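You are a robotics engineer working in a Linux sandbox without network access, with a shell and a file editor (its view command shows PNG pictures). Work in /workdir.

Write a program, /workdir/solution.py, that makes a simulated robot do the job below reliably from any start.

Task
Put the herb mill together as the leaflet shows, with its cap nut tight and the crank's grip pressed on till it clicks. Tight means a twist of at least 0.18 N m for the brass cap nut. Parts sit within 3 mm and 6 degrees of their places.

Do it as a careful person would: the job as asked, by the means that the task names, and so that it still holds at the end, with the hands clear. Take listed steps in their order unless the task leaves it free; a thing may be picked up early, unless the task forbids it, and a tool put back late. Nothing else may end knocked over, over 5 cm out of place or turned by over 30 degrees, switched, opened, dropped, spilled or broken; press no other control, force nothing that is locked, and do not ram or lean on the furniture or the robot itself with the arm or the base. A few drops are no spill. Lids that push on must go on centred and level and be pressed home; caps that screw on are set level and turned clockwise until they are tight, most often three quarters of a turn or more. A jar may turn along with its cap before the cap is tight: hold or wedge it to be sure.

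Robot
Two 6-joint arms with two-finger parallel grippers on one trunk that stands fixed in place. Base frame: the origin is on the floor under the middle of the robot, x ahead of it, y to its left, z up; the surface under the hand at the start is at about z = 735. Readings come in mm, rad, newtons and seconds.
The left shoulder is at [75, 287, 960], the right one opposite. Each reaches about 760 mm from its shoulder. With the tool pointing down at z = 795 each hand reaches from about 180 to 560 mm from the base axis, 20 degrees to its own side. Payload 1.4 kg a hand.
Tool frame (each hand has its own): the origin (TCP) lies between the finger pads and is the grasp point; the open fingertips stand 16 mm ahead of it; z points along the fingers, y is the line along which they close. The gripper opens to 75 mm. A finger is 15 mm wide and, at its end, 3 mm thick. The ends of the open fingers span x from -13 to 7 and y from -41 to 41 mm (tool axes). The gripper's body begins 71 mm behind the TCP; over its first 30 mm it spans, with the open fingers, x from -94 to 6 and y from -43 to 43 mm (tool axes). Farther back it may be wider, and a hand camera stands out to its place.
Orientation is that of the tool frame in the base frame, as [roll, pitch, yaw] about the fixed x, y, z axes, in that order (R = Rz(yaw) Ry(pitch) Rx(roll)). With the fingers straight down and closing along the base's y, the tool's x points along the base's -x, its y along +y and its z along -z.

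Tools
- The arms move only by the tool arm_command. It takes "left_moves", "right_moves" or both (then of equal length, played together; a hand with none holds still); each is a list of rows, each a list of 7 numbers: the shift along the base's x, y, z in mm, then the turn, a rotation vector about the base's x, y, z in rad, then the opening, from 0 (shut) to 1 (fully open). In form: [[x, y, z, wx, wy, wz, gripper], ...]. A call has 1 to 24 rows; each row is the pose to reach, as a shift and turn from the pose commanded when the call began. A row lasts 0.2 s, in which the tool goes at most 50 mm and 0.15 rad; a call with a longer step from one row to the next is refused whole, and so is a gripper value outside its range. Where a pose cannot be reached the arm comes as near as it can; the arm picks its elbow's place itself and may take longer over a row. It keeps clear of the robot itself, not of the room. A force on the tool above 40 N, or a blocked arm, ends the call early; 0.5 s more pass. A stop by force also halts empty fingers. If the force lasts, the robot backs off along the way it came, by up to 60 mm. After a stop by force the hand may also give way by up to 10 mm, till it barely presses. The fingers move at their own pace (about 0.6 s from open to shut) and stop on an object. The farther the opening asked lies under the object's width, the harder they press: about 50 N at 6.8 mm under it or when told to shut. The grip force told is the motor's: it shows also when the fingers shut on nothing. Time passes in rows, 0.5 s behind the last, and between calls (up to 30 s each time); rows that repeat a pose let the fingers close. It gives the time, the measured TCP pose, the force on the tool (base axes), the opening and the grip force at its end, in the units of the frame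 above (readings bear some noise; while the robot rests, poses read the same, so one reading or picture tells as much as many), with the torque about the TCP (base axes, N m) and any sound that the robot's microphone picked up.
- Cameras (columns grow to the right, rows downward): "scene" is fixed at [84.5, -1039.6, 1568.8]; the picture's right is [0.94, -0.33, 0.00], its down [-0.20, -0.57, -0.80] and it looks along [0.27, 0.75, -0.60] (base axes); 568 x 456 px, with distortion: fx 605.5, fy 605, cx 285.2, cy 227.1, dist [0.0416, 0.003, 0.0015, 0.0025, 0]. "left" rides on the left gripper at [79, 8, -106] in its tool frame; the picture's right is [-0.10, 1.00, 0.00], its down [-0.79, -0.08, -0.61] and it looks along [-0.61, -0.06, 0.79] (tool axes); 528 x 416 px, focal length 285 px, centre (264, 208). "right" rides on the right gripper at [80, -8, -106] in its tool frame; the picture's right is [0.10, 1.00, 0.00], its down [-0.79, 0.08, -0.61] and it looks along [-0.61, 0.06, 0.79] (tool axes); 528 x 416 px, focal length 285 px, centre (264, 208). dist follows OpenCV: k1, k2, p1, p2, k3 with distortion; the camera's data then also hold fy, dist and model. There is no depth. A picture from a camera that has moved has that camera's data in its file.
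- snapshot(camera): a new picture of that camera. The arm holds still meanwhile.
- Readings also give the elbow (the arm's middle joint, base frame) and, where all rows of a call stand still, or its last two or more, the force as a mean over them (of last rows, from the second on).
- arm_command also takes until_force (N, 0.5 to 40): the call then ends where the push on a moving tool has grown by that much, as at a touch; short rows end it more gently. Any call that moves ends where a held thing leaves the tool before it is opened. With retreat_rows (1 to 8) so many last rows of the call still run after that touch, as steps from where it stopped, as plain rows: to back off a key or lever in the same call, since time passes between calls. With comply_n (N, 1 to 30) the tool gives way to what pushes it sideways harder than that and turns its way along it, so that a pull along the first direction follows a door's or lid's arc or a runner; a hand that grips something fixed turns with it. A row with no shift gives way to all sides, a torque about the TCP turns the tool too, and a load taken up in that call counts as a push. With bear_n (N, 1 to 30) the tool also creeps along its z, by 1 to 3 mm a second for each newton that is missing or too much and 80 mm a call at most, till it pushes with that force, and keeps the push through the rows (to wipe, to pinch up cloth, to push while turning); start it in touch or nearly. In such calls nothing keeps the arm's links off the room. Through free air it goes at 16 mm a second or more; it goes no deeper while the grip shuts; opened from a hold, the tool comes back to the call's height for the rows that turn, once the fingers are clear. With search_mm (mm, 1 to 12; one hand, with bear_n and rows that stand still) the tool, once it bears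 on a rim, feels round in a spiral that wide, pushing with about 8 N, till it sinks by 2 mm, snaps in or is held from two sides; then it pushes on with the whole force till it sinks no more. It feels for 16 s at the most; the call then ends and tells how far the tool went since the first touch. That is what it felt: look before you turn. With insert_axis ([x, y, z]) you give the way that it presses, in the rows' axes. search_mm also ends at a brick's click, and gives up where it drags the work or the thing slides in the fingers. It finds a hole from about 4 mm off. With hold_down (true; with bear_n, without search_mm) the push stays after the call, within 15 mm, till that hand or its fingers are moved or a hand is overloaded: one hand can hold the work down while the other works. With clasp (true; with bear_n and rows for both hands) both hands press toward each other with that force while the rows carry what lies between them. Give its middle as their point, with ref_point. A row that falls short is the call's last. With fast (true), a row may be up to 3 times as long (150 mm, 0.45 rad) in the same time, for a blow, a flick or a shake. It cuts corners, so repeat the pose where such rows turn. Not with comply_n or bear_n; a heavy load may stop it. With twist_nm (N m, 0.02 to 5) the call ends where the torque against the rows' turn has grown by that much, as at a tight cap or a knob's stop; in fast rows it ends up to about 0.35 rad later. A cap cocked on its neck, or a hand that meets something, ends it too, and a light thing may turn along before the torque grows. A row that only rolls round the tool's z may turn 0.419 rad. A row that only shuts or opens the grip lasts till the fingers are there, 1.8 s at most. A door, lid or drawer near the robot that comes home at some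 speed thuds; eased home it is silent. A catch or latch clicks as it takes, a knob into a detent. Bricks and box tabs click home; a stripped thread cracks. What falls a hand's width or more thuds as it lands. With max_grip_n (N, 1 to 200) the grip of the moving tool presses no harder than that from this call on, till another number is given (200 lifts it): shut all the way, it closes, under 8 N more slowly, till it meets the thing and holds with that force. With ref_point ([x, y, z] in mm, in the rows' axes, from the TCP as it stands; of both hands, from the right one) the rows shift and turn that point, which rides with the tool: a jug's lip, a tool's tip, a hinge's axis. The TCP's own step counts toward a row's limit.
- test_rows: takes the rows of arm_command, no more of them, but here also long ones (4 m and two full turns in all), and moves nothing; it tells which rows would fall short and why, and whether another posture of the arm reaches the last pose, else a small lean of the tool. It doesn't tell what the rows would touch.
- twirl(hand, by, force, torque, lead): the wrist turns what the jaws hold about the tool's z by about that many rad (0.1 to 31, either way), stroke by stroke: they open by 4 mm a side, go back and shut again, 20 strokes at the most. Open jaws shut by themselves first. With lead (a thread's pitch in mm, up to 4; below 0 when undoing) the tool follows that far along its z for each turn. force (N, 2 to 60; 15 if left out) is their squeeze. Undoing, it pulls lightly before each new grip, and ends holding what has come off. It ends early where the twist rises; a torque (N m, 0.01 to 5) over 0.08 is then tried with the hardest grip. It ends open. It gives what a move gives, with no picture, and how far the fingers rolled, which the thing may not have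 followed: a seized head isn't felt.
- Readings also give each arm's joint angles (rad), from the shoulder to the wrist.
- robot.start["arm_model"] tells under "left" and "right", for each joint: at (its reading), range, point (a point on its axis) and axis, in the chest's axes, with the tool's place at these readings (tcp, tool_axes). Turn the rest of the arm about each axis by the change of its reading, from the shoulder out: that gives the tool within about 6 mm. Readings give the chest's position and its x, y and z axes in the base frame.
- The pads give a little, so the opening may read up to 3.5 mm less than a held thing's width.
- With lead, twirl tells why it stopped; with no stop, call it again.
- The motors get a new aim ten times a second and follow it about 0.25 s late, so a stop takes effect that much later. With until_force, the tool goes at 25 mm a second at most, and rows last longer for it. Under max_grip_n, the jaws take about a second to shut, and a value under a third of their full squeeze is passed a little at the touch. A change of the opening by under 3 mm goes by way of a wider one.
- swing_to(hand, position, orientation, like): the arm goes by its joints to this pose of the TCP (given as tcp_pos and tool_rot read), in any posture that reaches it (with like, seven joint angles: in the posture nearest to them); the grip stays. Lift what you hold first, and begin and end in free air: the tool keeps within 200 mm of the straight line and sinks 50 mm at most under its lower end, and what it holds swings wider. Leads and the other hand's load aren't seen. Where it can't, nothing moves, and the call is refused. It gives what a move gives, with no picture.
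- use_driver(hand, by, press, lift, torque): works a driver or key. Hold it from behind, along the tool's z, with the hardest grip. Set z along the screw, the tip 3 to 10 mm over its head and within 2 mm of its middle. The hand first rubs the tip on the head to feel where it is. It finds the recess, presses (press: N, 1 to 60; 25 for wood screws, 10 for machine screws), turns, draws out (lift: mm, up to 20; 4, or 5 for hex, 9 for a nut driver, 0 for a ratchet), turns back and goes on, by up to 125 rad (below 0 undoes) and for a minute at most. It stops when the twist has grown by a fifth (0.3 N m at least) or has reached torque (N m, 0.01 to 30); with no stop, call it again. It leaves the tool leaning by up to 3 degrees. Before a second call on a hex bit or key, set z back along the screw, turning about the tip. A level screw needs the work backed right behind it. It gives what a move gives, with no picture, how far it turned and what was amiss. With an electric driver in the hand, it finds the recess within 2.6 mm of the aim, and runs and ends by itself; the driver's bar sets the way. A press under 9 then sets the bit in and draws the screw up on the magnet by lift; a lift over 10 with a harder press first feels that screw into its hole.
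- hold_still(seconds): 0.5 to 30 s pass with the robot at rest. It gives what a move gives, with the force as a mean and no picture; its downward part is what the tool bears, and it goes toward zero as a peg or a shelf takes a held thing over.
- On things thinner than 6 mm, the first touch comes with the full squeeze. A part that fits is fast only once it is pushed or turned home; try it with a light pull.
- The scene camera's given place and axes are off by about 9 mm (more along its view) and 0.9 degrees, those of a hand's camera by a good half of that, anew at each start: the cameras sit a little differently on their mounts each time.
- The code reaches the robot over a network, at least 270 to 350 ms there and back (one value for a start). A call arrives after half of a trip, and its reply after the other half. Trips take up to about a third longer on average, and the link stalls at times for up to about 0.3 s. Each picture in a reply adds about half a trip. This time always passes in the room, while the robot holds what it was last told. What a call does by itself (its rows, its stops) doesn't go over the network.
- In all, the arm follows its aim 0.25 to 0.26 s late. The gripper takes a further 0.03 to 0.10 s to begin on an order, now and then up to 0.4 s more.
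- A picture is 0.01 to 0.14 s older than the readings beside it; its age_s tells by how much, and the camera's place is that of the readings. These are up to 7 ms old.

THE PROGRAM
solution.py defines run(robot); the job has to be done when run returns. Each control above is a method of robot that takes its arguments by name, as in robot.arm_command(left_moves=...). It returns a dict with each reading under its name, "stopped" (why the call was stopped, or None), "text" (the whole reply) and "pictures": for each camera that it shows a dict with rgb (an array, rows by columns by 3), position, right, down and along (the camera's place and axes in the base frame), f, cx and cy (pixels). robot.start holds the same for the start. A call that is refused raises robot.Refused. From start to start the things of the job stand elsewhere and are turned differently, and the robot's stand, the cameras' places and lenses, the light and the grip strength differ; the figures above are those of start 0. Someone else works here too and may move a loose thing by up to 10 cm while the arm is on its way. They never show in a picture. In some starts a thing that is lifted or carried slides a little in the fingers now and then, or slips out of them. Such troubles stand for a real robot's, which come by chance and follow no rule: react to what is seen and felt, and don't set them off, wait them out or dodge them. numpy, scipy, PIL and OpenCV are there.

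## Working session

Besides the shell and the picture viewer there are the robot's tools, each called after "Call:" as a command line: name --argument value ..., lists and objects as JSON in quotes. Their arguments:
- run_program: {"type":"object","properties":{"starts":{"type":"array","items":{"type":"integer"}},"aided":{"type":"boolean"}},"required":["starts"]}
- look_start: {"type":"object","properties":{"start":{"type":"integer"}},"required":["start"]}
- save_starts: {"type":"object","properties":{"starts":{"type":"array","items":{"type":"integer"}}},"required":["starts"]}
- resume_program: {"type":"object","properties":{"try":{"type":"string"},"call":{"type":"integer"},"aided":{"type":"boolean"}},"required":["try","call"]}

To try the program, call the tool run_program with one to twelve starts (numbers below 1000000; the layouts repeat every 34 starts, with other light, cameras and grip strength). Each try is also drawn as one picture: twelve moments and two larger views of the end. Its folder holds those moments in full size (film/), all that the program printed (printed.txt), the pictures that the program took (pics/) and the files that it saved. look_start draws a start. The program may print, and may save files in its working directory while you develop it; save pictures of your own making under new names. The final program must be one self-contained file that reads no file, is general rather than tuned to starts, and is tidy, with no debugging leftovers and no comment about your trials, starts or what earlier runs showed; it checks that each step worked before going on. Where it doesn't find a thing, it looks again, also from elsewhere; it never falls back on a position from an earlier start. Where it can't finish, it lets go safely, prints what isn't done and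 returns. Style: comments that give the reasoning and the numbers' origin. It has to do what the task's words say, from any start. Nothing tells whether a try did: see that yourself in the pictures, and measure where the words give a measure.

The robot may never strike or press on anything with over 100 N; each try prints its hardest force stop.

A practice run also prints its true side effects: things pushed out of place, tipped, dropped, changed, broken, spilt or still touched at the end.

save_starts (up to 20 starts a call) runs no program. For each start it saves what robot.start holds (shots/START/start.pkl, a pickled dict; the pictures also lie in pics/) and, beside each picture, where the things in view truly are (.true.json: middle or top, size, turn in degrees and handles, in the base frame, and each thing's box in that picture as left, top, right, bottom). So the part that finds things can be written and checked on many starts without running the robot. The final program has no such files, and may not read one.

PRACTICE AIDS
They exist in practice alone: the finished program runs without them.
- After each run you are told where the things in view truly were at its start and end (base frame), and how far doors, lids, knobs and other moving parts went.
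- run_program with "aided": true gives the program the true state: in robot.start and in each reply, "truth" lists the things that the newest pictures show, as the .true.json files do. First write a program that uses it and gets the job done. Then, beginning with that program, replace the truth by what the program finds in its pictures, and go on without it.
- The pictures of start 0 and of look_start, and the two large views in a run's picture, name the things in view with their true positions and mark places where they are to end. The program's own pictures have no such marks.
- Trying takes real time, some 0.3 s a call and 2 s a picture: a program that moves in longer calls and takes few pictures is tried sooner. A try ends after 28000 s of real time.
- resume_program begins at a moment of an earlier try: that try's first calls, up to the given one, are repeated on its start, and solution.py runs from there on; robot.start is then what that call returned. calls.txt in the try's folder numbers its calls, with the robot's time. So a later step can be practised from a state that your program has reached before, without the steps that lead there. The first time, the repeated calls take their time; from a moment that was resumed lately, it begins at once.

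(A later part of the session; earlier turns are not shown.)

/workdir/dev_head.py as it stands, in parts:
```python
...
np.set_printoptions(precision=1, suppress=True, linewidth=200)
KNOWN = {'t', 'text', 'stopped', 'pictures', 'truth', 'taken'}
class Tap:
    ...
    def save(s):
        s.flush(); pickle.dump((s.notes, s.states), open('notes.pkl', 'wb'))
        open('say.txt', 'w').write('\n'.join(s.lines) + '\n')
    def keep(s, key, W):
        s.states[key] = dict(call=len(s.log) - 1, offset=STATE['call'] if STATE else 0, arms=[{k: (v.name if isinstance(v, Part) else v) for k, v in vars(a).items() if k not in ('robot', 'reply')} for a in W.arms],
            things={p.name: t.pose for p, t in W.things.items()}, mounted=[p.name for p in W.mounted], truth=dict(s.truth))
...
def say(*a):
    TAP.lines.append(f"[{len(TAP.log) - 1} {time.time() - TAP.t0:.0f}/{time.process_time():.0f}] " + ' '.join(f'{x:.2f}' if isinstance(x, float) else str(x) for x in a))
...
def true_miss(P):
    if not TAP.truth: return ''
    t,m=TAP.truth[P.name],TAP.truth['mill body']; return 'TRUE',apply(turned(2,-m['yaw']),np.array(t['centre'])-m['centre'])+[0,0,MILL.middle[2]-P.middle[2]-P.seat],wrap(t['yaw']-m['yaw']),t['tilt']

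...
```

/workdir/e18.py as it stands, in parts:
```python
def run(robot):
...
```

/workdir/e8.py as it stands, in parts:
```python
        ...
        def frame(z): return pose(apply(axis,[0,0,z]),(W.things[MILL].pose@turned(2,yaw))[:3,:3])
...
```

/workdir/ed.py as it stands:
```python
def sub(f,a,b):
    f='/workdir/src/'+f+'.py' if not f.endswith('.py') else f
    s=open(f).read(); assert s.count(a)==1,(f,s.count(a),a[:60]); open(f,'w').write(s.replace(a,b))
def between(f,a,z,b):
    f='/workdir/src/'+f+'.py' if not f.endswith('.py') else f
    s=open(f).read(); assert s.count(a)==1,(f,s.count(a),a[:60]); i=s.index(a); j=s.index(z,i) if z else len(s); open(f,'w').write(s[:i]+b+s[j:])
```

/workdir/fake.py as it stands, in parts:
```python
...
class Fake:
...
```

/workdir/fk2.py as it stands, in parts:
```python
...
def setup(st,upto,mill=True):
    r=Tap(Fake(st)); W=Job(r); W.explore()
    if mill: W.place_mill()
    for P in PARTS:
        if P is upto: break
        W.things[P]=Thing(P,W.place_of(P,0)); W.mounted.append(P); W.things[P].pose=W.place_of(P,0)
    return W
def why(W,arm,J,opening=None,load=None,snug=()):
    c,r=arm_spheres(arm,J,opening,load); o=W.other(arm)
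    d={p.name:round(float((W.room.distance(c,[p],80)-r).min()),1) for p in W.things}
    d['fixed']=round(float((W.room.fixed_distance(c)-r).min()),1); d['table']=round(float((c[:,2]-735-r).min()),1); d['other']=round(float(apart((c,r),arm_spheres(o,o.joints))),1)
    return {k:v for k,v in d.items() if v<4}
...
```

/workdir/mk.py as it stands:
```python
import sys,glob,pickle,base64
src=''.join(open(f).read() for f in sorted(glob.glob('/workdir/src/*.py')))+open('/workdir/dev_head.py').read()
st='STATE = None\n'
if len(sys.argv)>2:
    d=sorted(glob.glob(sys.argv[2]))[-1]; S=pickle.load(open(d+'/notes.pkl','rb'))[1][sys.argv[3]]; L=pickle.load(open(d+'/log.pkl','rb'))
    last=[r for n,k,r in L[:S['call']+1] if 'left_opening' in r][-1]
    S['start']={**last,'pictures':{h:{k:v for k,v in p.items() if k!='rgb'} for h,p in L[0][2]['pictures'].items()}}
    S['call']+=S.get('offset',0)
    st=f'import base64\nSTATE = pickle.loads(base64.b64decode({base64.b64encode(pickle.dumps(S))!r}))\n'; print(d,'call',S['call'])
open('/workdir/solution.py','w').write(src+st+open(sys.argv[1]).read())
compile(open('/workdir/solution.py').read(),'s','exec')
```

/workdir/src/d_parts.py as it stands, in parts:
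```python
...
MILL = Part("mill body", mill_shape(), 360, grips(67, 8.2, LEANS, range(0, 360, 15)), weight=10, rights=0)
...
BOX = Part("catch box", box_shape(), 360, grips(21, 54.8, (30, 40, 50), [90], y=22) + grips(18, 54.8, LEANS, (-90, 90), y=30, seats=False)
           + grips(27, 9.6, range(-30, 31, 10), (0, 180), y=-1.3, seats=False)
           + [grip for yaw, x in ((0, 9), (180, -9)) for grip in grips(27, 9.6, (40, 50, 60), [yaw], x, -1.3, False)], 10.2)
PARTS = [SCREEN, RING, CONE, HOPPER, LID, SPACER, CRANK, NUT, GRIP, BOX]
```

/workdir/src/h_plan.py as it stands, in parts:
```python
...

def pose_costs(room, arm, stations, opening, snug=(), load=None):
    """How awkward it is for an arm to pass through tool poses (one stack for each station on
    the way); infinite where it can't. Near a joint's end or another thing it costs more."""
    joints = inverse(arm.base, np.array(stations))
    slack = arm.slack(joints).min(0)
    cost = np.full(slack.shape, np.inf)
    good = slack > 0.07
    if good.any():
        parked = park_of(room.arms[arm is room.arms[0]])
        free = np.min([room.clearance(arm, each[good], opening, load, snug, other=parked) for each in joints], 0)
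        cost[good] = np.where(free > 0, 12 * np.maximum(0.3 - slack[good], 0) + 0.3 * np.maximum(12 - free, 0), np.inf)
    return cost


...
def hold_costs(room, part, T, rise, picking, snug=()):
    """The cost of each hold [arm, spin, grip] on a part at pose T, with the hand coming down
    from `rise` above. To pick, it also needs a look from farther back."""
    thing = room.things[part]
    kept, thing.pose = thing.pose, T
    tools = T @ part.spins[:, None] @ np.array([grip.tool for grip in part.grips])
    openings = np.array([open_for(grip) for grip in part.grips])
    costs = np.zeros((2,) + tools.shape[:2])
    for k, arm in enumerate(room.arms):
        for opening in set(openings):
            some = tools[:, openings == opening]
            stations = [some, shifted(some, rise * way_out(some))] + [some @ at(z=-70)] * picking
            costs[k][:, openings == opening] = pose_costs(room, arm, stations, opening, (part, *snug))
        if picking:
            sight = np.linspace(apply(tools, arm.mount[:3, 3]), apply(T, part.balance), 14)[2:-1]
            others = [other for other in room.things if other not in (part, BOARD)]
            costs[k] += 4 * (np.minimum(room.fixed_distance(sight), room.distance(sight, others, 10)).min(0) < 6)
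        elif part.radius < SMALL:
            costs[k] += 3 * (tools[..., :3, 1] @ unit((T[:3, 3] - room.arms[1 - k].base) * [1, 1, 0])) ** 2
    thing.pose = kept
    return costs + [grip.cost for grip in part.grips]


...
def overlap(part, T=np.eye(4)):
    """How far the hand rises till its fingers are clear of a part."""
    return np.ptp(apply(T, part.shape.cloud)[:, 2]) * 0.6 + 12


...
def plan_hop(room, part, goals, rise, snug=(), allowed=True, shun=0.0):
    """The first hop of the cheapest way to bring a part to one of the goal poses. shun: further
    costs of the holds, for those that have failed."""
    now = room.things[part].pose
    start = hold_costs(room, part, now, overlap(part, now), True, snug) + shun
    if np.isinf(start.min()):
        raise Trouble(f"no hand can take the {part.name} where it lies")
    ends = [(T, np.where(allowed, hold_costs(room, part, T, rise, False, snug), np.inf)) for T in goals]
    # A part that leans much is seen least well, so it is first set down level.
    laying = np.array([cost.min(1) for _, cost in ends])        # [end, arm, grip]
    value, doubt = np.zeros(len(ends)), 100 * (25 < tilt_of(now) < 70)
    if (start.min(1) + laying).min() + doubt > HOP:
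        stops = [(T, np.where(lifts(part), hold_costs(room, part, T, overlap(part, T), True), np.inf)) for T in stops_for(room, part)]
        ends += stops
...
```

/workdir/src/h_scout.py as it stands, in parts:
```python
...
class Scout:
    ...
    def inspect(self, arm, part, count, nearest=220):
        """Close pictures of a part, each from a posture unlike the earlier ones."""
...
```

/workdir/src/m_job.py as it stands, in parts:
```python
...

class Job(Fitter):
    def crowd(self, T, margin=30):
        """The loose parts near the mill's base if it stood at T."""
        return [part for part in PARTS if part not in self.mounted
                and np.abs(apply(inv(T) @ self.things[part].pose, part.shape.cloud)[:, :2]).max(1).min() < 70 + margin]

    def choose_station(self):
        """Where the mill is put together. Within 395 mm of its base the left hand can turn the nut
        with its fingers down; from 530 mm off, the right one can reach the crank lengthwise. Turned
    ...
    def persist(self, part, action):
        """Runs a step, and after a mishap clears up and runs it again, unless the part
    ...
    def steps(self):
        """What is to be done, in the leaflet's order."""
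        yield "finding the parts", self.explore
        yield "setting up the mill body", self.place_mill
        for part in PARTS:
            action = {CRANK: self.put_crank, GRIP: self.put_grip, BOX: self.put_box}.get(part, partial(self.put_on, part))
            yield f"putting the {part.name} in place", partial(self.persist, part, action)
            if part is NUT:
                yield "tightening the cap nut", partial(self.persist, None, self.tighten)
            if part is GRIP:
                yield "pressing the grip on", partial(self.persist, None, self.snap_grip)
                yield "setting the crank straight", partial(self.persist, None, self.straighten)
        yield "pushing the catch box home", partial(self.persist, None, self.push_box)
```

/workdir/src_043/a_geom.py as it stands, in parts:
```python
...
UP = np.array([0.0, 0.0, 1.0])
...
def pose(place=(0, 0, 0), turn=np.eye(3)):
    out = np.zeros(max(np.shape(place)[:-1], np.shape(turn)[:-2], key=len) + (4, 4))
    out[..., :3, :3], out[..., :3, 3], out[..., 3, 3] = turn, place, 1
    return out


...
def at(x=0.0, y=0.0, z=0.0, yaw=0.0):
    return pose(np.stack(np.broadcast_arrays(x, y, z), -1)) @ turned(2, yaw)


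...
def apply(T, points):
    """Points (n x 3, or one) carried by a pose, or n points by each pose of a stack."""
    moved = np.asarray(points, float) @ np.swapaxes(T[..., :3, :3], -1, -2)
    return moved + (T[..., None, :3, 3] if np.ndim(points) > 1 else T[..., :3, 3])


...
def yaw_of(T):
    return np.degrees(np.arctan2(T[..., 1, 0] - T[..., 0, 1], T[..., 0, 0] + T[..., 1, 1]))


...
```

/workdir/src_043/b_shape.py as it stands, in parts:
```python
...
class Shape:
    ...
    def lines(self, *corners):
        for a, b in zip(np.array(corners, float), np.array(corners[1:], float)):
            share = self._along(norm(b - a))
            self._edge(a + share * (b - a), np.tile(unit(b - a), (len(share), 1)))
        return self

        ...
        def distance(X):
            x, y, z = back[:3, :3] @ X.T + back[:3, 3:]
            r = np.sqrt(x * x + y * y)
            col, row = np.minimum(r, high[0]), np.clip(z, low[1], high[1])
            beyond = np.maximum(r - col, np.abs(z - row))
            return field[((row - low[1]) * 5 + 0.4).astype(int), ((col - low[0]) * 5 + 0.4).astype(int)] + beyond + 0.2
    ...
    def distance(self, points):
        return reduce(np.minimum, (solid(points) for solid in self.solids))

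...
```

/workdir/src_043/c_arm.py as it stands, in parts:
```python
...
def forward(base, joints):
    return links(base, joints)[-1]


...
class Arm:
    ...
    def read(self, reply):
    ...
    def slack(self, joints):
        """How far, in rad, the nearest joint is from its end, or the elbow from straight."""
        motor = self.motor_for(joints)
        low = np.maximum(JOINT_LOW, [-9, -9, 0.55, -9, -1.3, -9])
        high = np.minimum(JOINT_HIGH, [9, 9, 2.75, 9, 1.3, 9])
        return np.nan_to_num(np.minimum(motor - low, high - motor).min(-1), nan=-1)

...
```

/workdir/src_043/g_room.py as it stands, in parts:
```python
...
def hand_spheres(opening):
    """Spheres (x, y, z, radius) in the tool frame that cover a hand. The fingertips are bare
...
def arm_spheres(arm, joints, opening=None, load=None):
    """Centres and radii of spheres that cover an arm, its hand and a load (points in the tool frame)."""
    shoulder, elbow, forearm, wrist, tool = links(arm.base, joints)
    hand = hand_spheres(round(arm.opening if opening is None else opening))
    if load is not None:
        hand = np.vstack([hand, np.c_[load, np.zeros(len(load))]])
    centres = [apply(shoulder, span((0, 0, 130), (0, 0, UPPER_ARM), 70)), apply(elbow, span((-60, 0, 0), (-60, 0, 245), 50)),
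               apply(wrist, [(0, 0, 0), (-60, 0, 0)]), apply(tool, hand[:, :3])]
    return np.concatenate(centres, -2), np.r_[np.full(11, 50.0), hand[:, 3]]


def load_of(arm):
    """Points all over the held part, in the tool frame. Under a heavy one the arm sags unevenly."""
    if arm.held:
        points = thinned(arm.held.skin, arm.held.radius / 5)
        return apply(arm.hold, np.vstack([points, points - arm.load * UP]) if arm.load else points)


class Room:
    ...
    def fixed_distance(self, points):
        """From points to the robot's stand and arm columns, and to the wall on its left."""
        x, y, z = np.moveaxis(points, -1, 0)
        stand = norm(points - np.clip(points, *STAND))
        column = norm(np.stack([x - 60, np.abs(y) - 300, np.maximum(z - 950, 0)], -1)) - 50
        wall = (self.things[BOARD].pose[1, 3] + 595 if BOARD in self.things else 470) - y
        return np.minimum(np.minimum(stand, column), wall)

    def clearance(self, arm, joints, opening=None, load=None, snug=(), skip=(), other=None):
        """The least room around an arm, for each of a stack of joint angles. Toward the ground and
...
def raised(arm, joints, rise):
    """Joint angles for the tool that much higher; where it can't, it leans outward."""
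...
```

```bash
cat /tmp/bash_jobs.1000/c0c9aca14a56/stdout
```

```text
2
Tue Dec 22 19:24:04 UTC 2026
## 0 calls 733 robot s 1248 cpu 62
## 1 calls 831 robot s 1350 cpu 40
## 2 calls 778 robot s 1300 cpu 48
[650 29/29] TROUBLE there is no free way for the arm 
[663 31/31] TROUBLE there is no free way for the arm 
[676 36/36] TROUBLE there is no free way for the arm 
[689 42/42] TROUBLE there is no free way for the arm 
## 3 calls 1130 robot s 1722 cpu 40
## 4 calls 697 robot s 1158 cpu 47
## 5 calls 728 robot s 1225 cpu 48
## 6 calls 715 robot s 1186 cpu 56
## 7 calls 744 robot s 1253 cpu 59
## 8 calls 688 robot s 1162 cpu 45
## 9 calls 679 robot s 1141 cpu 54
## 10 calls 705 robot s 1177 cpu 57
## 11 calls 754 robot s 1256 cpu 80
## 12 calls 680 robot s 1163 cpu 48
## 13 calls 724 robot s 1210 cpu 44
[23 3/4] == draw mill right 40 inf [-47.9   0.    1.2  -0.   -0.1  -0. ]
## 14 calls 696 robot s 1148 cpu 36
## 15 calls 719 robot s 1202 cpu 39
## 16 calls 669 robot s 1113 cpu 22
## 17 calls 704 robot s 1172 cpu 32
## 18 calls 720 robot s 1208 cpu 56
## 19 calls 658 robot s 1092 cpu 37
## 20 calls 755 robot s 1258 cpu 49
[62 14/14] == draw mill right 50 inf [-77.9  50.    1.8  -0.   -0.1  -0. ]
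## 21 calls 719 robot s 1210 cpu 50
## 22 calls 701 robot s 1175 cpu 50
## 23 calls 673 robot s 1127 cpu 34
## 24 calls 708 robot s 1175 cpu 40
[4 2/2] == draw mill left 40 inf [-47.6  49.9   2.5  -0.   -0.1   0. ]
## 25 calls 723 robot s 1227 cpu 48
## 26 calls 737 robot s 1247 cpu 62
## 27 calls 722 robot s 1214 cpu 43
## 28 calls 729 robot s 1224 cpu 57
## 29 calls 715 robot s 1198 cpu 30
## 30 calls 697 robot s 1168 cpu 38
[22 5/6] == draw mill left 40 inf [-47.   50.1   0.4   0.   -0.1  -0. ]
## 31 calls 701 robot s 1155 cpu 35
## 32 calls 1146 robot s 1741 cpu 39
## 33 calls 738 robot s 1250 cpu 42
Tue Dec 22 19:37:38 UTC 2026
```

```bash
cd /workdir && export OPENBLAS_NUM_THREADS=1; cat /tmp/fk_2.txt; cat > /tmp/a.py <<'E'
exec(open('/workdir/fake.py').read().split("if __name__")[0])
os.chdir('/tmp/fk')
old=Room.route
def route(self,arm,start,goal,skip=()):
    try: return old(self,arm,start,goal,skip)
    except Trouble:
        print('NO WAY',arm.hand,[f.function for f in inspect.stack(0)][1:5],forward(arm.base,start)[:3,3],forward(arm.base,goal)[:3,3],self.clearance(arm,np.array([start,goal]),load=load_of(arm),skip=skip)); raise
Room.route=route
r=Fake(2); run(r); print('\n'.join(l[:150] for l in TAP.lines[-45:] if 'aim' not in l))
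E
python3 /tmp/a.py
```

```text
## 2 calls 778 robot s 1300 cpu 48
[4 1/1] station [420. 140. 744.] -135 ['brass screen']
[650 29/29] TROUBLE there is no free way for the arm 
[663 31/31] TROUBLE there is no free way for the arm 
[676 36/36] TROUBLE there is no free way for the arm 
[689 42/42] TROUBLE there is no free way for the arm 
NO WAY left ['go', 'take', 'fetch', 'put_box'] [ 200.  309. 1000.] [415.8 -60.1 842.3] [26.  -0.2]
NO WAY left ['go', 'take', 'fetch', 'put_box'] [ 300.  270. 1020.] [415.8 -60.1 842.3] [26.  -0.2]
NO WAY left ['go', 'take', 'fetch', 'put_box'] [ 200.  309. 1000.] [415.8 -60.1 842.3] [26.  -0.2]
NO WAY left ['go', 'take', 'fetch', 'put_box'] [ 300.  270. 1020.] [415.8 -60.1 842.3] [26.  -0.2]
NO WAY left ['go', 'take', 'fetch', 'put_box'] [ 200.  309. 1000.] [415.8 -60.1 842.3] [26.  -0.2]
NO WAY left ['go', 'take', 'fetch', 'put_box'] [ 300.  270. 1020.] [415.8 -60.1 842.3] [26.  -0.2]
NO WAY left ['go', 'take', 'fetch', 'put_box'] [ 200.  309. 1000.] [415.8 -60.1 842.3] [26.  -0.2]
NO WAY left ['go', 'take', 'fetch', 'put_box'] [ 300.  270. 1020.] [415.8 -60.1 842.3] [26.  -0.2]
[732 44/44] lifted 0.90 [ 0.  0. -0. -0.  0. -0.]
[733 44/45]   !! arm_command None ["arm_model: {'left': {'at': [0.51243, 0.21729, 0.0, 1.56765, 1.35054, 1.56155, 0.50649], 'range': [[-2.58309, 3.019
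[734 44/45]   !! arm_command None ["arm_model: {'left': {'at': [0.51243, 0.21729, 0.0, 1.56765, 1.35054, 1.56155, 0.50649], 'range': [[-2.58309, 3.019
[736 44/45]   !! arm_command None ["arm_model: {'left': {'at': [0.51243, 0.21729, 0.0, 1.56765, 1.35054, 1.56155, 0.50649], 'range': [[-2.58309, 3.019
[739 44/45]   !! arm_command None ["arm_model: {'left': {'at': [0.51243, 0.21729, 0.0, 1.56765, 1.35054, 1.56155, 0.50649], 'range': [[-2.58309, 3.019
[741 44/45] box (-3.3, -14, 9, 9) [  3.3 -14.    9. ] [-3.  0.  0.] {'body': 90, 'burr': 90, 'rank': 90, ' box': 90} ('TRUE', array([-115.2, -127.3,  
[742 44/45]   !! arm_command None ["arm_model: {'left': {'at': [0.51243, 0.21729, 0.0, 1.56765, 1.35054, 1.56155, 0.50649], 'range': [[-2.58309, 3.019
[744 44/45] box (-3.3, -13, -2, 9) [  2.8 -13.2  -2. ] [-3.  0. -0.] {'body': 90, 'burr': 90, 'rank': 90, ' box': 90} ('TRUE', array([-115.2, -127.3, 
[745 44/45]   !! arm_command None ["arm_model: {'left': {'at': [0.51243, 0.21729, 0.0, 1.56765, 1.35054, 1.56155, 0.50649], 'range': [[-2.58309, 3.019
[746 44/45]   !! arm_command None ["arm_model: {'left': {'at': [0.51243, 0.21729, 0.0, 1.56765, 1.35054, 1.56155, 0.50649], 'range': [[-2.58309, 3.019
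[747 44/45]   !! arm_command None ["arm_model: {'left': {'at': [0.51243, 0.21729, 0.0, 1.56765, 1.35054, 1.56155, 0.50649], 'range': [[-2.58309, 3.019
[749 45/45] box (3.5, 14, -2, 5) [-3.5 14.  -2. ] [-3. -0. -0.] {'body': 90, 'burr': 90, 'rank': 90, ' box': 90} ('TRUE', array([-115.2, -127.3,  -10.
[750 45/45]   !! arm_command None ["arm_model: {'left': {'at': [0.51243, 0.21729, 0.0, 1.56765, 1.35054, 1.56155, 0.50649], 'range': [[-2.58309, 3.019
[753 45/45]   !! arm_command None ["arm_model: {'left': {'at': [0.51243, 0.21729, 0.0, 1.56765, 1.35054, 1.56155, 0.50649], 'range': [[-2.58309, 3.019
[754 45/45]   !! arm_command None ["arm_model: {'left': {'at': [0.51243, 0.21729, 0.0, 1.56765, 1.35054, 1.56155, 0.50649], 'range': [[-2.58309, 3.019
[755 45/45]   !! arm_command None ["arm_model: {'left': {'at': [0.51243, 0.21729, 0.0, 1.56765, 1.35054, 1.56155, 0.50649], 'range': [[-2.58309, 3.019
[757 45/45] sits? catch box 0.97 -0.00 [0. 0. 0. 0. 0. 0.] ('TRUE', array([-115.2, -127.3,  -10.8]), 91.0, 0)
[757 45/45] STEP pushing the catch box home
[757 45/45] push 1.17 [(120, 10, -50), (120, 10, -50)]
[758 45/46]   !! arm_command None ["arm_model: {'left': {'at': [0.51243, 0.21729, 0.0, 1.56765, 1.35054, 1.56155, 0.50649], 'range': [[-2.58309, 3.019
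[759 45/46]   !! arm_command None ["arm_model: {'left': {'at': [0.51243, 0.21729, 0.0, 1.56765, 1.35054, 1.56155, 0.50649], 'range': [[-2.58309, 3.019
[759 45/46] pushed -47.00 -47.00 [0.3 1.2 0.7]
[760 45/46]   !! arm_command None ["arm_model: {'left': {'at': [0.51243, 0.21729, 0.0, 1.56765, 1.35054, 1.56155, 0.50649], 'range': [[-2.58309, 3.019
[761 45/46]   !! arm_command None ["arm_model: {'left': {'at': [0.51243, 0.21729, 0.0, 1.56765, 1.35054, 1.56155, 0.50649], 'range': [[-2.58309, 3.019
[761 45/46] pushed -29.00 -29.00 [0.3 1.2 0.7]
[762 45/46]   !! arm_command None ["arm_model: {'left': {'at': [0.51243, 0.21729, 0.0, 1.56765, 1.35054, 1.56155, 0.50649], 'range': [[-2.58309, 3.019
[763 45/46]   !! arm_command None ["arm_model: {'left': {'at': [0.51243, 0.21729, 0.0, 1.56765, 1.35054, 1.56155, 0.50649], 'range': [[-2.58309, 3.019
[763 45/46] pushed -11.00 -11.00 [0.3 1.2 0.7]
[764 45/46]   !! arm_command None ["arm_model: {'left': {'at': [0.51243, 0.21729, 0.0, 1.56765, 1.35054, 1.56155, 0.50649], 'range': [[-2.58309, 3.019
[765 45/46]   !! arm_command None ["arm_model: {'left': {'at': [0.51243, 0.21729, 0.0, 1.56765, 1.35054, 1.56155, 0.50649], 'range': [[-2.58309, 3.019
[765 45/46] pushed 7.00 7.00 [0.3 1.2 0.7]
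[766 45/46]   !! arm_command None ["arm_model: {'left': {'at': [0.51243, 0.21729, 0.0, 1.56765, 1.35054, 1.56155, 0.50649], 'range': [[-2.58309, 3.019
[767 45/46]   !! arm_command None ["arm_model: {'left': {'at': [0.51243, 0.21729, 0.0, 1.56765, 1.35054, 1.56155, 0.50649], 'range': [[-2.58309, 3.019
[767 45/46] pushed 19.00 19.00 [0.3 1.2 0.7]
[768 45/46]   !! arm_command None ["arm_model: {'left': {'at': [0.51243, 0.21729, 0.0, 1.56765, 1.35054, 1.56155, 0.50649], 'range': [[-2.58309, 3.019
[769 45/46]   !! arm_command None ["arm_model: {'left': {'at': [0.51243, 0.21729, 0.0, 1.56765, 1.35054, 1.56155, 0.50649], 'range': [[-2.58309, 3.019
[769 45/46] pushed 26 25.89 [0.3 1.2 0.7]
[770 45/46]   !! arm_command None ["arm_model: {'left': {'at': [0.51243, 0.21729, 0.0, 1.56765, 1.35054, 1.56155, 0.50649], 'range': [[-2.58309, 3.019
[771 45/46]   !! arm_command None ["arm_model: {'left': {'at': [0.51243, 0.21729, 0.0, 1.56765, 1.35054, 1.56155, 0.50649], 'range': [[-2.58309, 3.019
[772 45/46]   !! arm_command None ["arm_model: {'left': {'at': [0.51243, 0.21729, 0.0, 1.56765, 1.35054, 1.56155, 0.50649], 'range': [[-2.58309, 3.019
[773 45/46]   !! arm_command None ["arm_model: {'left': {'at': [0.51243, 0.21729, 0.0, 1.56765, 1.35054, 1.56155, 0.50649], 'range': [[-2.58309, 3.019
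[775 45/46] sits? catch box 0.97 0.00 [0. 0. 0. 0. 0. 0.] ('TRUE', array([-115.2, -127.3,  -10.8]), 91.0, 0)
[776 45/46]   !! arm_command None ["arm_model: {'left': {'at': [0.51243, 0.21729, 0.0, 1.56765, 1.35054, 1.56155, 0.50649], 'range': [[-2.58309, 3.019
[777 45/46]   !! arm_command None ["arm_model: {'left': {'at': [0.51243, 0.21729, 0.0, 1.56765, 1.35054, 1.56155, 0.50649], 'range': [[-2.58309, 3.019
[777 45/46] END ('creen', (array([-194.2,  205. ,  -58. ]), 57.0, 0)) (' burr', (array([-15.5, 466.2, -61.2]), -137.0, 0)) (' burr', (array([-98. , 44
```

```bash
cd /workdir && export OPENBLAS_NUM_THREADS=1; cat > /tmp/p.py <<'E'
exec(open('/workdir/ed.py').read())
sub('h_plan',"""    the way); infinite where it can't. Near a joint's end or another thing it costs more.\"\"\"""",
"""    the way, with its own opening or one for all); infinite where it can't. Near a joint's end or
    another thing it costs more.\"\"\"""")
sub('h_plan',"""        free = np.min([room.clearance(arm, each[good], opening, load, snug, other=parked) for each in joints], 0)""",
"""        free = np.min([room.clearance(arm, each[good], wide, None, snug, other=parked)
                       for each, wide in zip(joints, np.broadcast_to(opening, len(joints)))], 0)""")
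sub('h_plan',"def pose_costs(room, arm, stations, opening, snug=(), load=None):","def pose_costs(room, arm, stations, opening, snug=()):")
sub('h_plan',"""pose_costs(room, arm, stations, opening, (part, *snug))""","""pose_costs(room, arm, stations, [opening] * 2 + [75] * picking, (part, *snug))""")
sub('h_plan',"""it also needs a look from farther back.""","""it also needs a look from farther back, with the fingers wide open.""")
sub('g_room',"""round(arm.opening if opening is None else opening)""","""round(max(arm.opening, 75 * arm.grip) if opening is None else opening)""")
sub('m_job',"""                yield "setting the crank straight", partial(self.persist, None, self.straighten)
""","""                yield STRAIGHTENING, partial(self.persist, None, self.straighten)
""")
sub('m_job',"""class Job(Fitter):""","""STRAIGHTENING = "setting the crank straight"        # the only step that no later one depends on


class Job(Fitter):""")
E
python3 /tmp/p.py; cat > src/z_run.py <<'E'


def run(robot):
    job, undone = Job(robot), []
    steps = list(job.steps())
    for count, (name, action) in enumerate(steps):
        say("STEP", name)
        robot.keep(name, job)       # dev
        try:
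            action()
        except Exception as trouble:        # whatever went wrong, the hands still have to let go safely
            say("GAVE UP", name, trouble, "" if isinstance(trouble, Trouble) else traceback.format_exc()[-900:])
            undone.append(f"{name} ({trouble})")
            if name != STRAIGHTENING:
                undone += [later for later, _ in steps[count + 1:]]
                break
    robot.keep("end", job)      # dev
    for action in [job.clear_hands] * bool(undone) + [partial(job.park, arm) for arm in job.arms]:
        try:
            action()
        except Exception as trouble:
            undone.append(f"taking a hand away ({trouble})")
    print("Not done: " + "; ".join(undone) if undone else "The herb mill is put together.")
E
cat > e19.py <<'E'
final_run=run
def run(robot):
    robot=Tap(robot)
    try:
        final_run(robot)
        if TAP.truth:
            for P in PARTS: say('END',P.name,*true_miss(P)[1:])
    except Exception: say('Error',traceback.format_exc()[-900:])
    robot.save()
E
grep -n "pose_costs(" src/*.py; grep -n "say(\|note(\|true_\(miss\|place\)\|D6\|shares\|traceback" src/*.py | grep -v "^src/[a-z_]*.py:[0-9]*: *\(say\|note\)(" ; python3 mk.py e19.py; sed -i "s/KNOWN = {'t',/KNOWN = {'arm_model', 't',/" dev_head.py; python3 mk.py e19.py;  (Q=1 python3 fake.py 2 0 > /tmp/f1.txt & Q=1 python3 fake.py 18 8 > /tmp/f2.txt; wait); cat /tmp/f1.txt /tmp/f2.txt
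```

```text
src/h_plan.py:20:def pose_costs(room, arm, stations, opening, snug=()):
src/h_plan.py:51:            costs[k][:, openings == opening] = pose_costs(room, arm, stations, [opening] * 2 + [75] * picking, (part, *snug))
src/i_hands.py:128:            cost = pose_costs(self.room, arm, [tools, shifted(tools, 35 * UP)], min(75, arm.opening + 12))
src/k_nut.py:64:        for cage in cages[np.isfinite(pose_costs(self.room, holder, [cages, cages @ at(z=-45)], 36, self.mounted))]:
src/k_nut.py:151:        costs = np.array([pose_costs(self.room, arm, [tools, tools @ at(z=-55)], 75, self.mounted) for arm in self.arms])
src/k_nut.py:236:        costs = [pose_costs(self.room, arm, [home @ at(y=y) @ tips], 0, (MILL, BOX)) + (lean + np.abs(roll) + np.abs(yaw - 90) / 3) / 120
src/i_hands.py:85:        off = gap(thing.pose @ hop.grasp, arm.tool) * D6
src/j_stack.py:81:        terms, sightings, views, shares = [], [], [], {}
src/j_stack.py:98:                    shares[part] = max(shares.get(part, 0), fit.share)
src/j_stack.py:101:        self.shares = {p.name[-4:]: int(100 * s) for p, s in shares.items() if p in (MILL, CONE, CRANK, held) or s < 0.5}
The herb mill is put together.
## 2 calls 778 robot s 1299 cpu 43
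[4 1/1] station [420. 140. 744.] -135 ['brass screen']
[650 28/28] TROUBLE there is no free way for the arm 
[663 30/30] TROUBLE there is no free way for the arm 
[676 34/34] TROUBLE there is no free way for the arm 
[689 38/38] TROUBLE there is no free way for the arm 
The herb mill is put together.
## 0 calls 733 robot s 1248 cpu 52
[4 0/44] station [440. 210. 744.] -150 []
The herb mill is put together.
## 18 calls 720 robot s 1208 cpu 56
[4 1/2] station [420. 210. 744.] -142 ['brass screen']
The herb mill is put together.
## 8 calls 688 robot s 1161 cpu 35
[4 0/57] station [390. 160. 744.] -150 []
```

```bash
cd /workdir && export OPENBLAS_NUM_THREADS=1; cat > /tmp/p.py <<'E'
exec(open('/workdir/ed.py').read())
sub('h_plan',"""    start = hold_costs(room, part, now, overlap(part, now), True, snug) + shun
""","""    # Only if it must does the hand pick so close to the stack as it works there.
    start = np.minimum(*(hold_costs(room, part, now, overlap(part, now), True, near) + 9 * bool(near) for near in ((), snug))) + shun
""")
E
python3 /tmp/p.py; python3 mk.py e19.py;  (Q=1 python3 fake.py 2 32 > /tmp/f1.txt & Q=1 python3 fake.py 3 26 > /tmp/f2.txt; wait); cat /tmp/f1.txt /tmp/f2.txt
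```

```text
The herb mill is put together.
## 2 calls 764 robot s 1277 cpu 42
[4 1/1] station [420. 140. 744.] -135 ['brass screen']
[649 28/28] TROUBLE there is no free way for the arm 
[662 33/33] TROUBLE there is no free way for the arm 
[675 37/37] TROUBLE there is no free way for the arm 
The herb mill is put together.
## 32 calls 1140 robot s 1739 cpu 38
[4 0/43] station [370. 100. 744.] -142 ['brass screen', 'ring burr', 'cone burr', 'red hopper', 'white spacer']
The herb mill is put together.
## 3 calls 1126 robot s 1713 cpu 35
[4 1/1] station [380.  70. 744.] -150 ['brass screen', 'red hopper']
The herb mill is put together.
## 26 calls 728 robot s 1235 cpu 55
[4 0/36] station [390. 170. 744.] -150 ['ring burr', 'white spacer']
```

```bash
cd /workdir && export OPENBLAS_NUM_THREADS=1; cat > /tmp/a.py <<'E'
exec(open('/workdir/fk2.py').read())
old=Room.route
def route(self,arm,start,goal,skip=()):
    try: return old(self,arm,start,goal,skip)
    except Trouble:
        W=inspect.stack(0)[1].frame.f_locals['self']
        print('NO WAY',arm.hand,[f.function for f in inspect.stack(0)][1:5],forward(arm.base,goal)[:3,3],self.clearance(arm,np.array([start,goal]),load=load_of(arm),skip=skip),why(W,arm,goal),goal,arm.slack(goal),[ (r,why(W,arm,raised(arm,goal,r))) for r in (15,30,60,90,120) if not np.isnan(raised(arm,goal,r)).any()]); raise
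Room.route=route
W=setup(2,BOX); print(W.things[BOX].middle,yaw_of(W.things[BOX].pose),W.things[MILL].pose[:3,3])
W.persist(BOX,W.put_box)
print('\n'.join(l[:150] for l in TAP.lines if '==' in l))
E
python3 /tmp/a.py
```

```text
[ 498.6 -237.   767.7] 95.20020387424205 [420.1 139.9 744. ]
NO WAY left ['go', 'take', 'fetch', 'put_box'] [410.1 -50.4 834.4] [26.   2.8] {} [-0.7  0.6  1.8  0.1  0.2  0.2] 0.9634596691565371 [(15, {'crank': 0.9, 'crank grip': 2.2}), (30, {'crank': -3.0, 'crank grip': -6.1}), (60, {'crank': 2.4, 'crank grip': -12.5}), (90, {}), (120, {})]
NO WAY left ['go', 'take', 'fetch', 'put_box'] [410.1 -50.4 834.4] [26.   2.8] {} [-0.7  0.6  1.8  0.1  0.2  0.2] 0.9634596691565371 [(15, {'crank': 0.9, 'crank grip': 2.2}), (30, {'crank': -3.0, 'crank grip': -6.1}), (60, {'crank': 2.4, 'crank grip': -12.5}), (90, {}), (120, {})]
[4 2/2] == brass screen left lean 0 final True 0.00 [376.8 420.  735. ]
[22 6/6] == mill body right lean 30 final False 19.20 [540. -80. 744.]
[41 9/10] == mill body right lean 30 final True 7.65 [420. 140. 744.]
[66 12/12] == catch box right lean 10 final False 16.63 [424.5 -75.3 744. ]
[86 15/15] == catch box left lean 40 final True 8.63 [348.3 211.8 754.2]
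[100 19/20] == catch box right lean 0 final False 10.00 [414.1 -85.7 744. ]
[118 20/20] == catch box left lean 30 final True 3.00 [348.3 211.8 754.2]
```

```bash
cd /workdir && export OPENBLAS_NUM_THREADS=1; cat > /tmp/p.py <<'E'
exec(open('/workdir/ed.py').read())
sub('h_plan',"""            costs[k] += 4 * (np.minimum(room.fixed_distance(sight), room.distance(sight, others, 10)).min(0) < 6)
""","""            costs[k] += 4 * (np.minimum(room.fixed_distance(sight), room.distance(sight, others, 10)).min(0) < 6)
            # The hand arrives from above, so nothing should overhang its body.
            some, body = np.isfinite(costs[k]), hand_spheres(75)[hand_spheres(75)[:, 3] > 10]
            over = apply(tools[some] @ at(z=-70), body[:, :3]) + np.array([30, 60])[:, None, None, None] * UP
            costs[k][some] += 6 * ((room.distance(over, others, 60) - body[:, 3]).min((0, 2)) < 4)
""")
E
python3 /tmp/p.py; python3 mk.py e19.py;  (Q=1 python3 fake.py 2 24 > /tmp/f1.txt & Q=1 python3 fake.py 28 13 > /tmp/f2.txt; wait); cat /tmp/f1.txt /tmp/f2.txt
```

```text
The herb mill is put together.
## 2 calls 724 robot s 1219 cpu 31
[4 1/1] station [420. 140. 744.] -135 ['brass screen']
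The herb mill is put together.
## 24 calls 722 robot s 1201 cpu 45
[4 0/32] station [400. 150. 744.] -135 []
[4 2/33] == draw mill left 40 inf [-47.6  49.9   2.5  -0.   -0.1   0. ]
The herb mill is put together.
## 28 calls 730 robot s 1226 cpu 48
[4 1/1] station [420. 150. 744.] -150 ['red hopper']
The herb mill is put together.
## 13 calls 725 robot s 1210 cpu 45
[4 0/49] station [400. 150. 744.] -135 ['brass screen']
[23 3/52] == draw mill right 40 inf [-47.9   0.    1.2  -0.   -0.1  -0. ]
```

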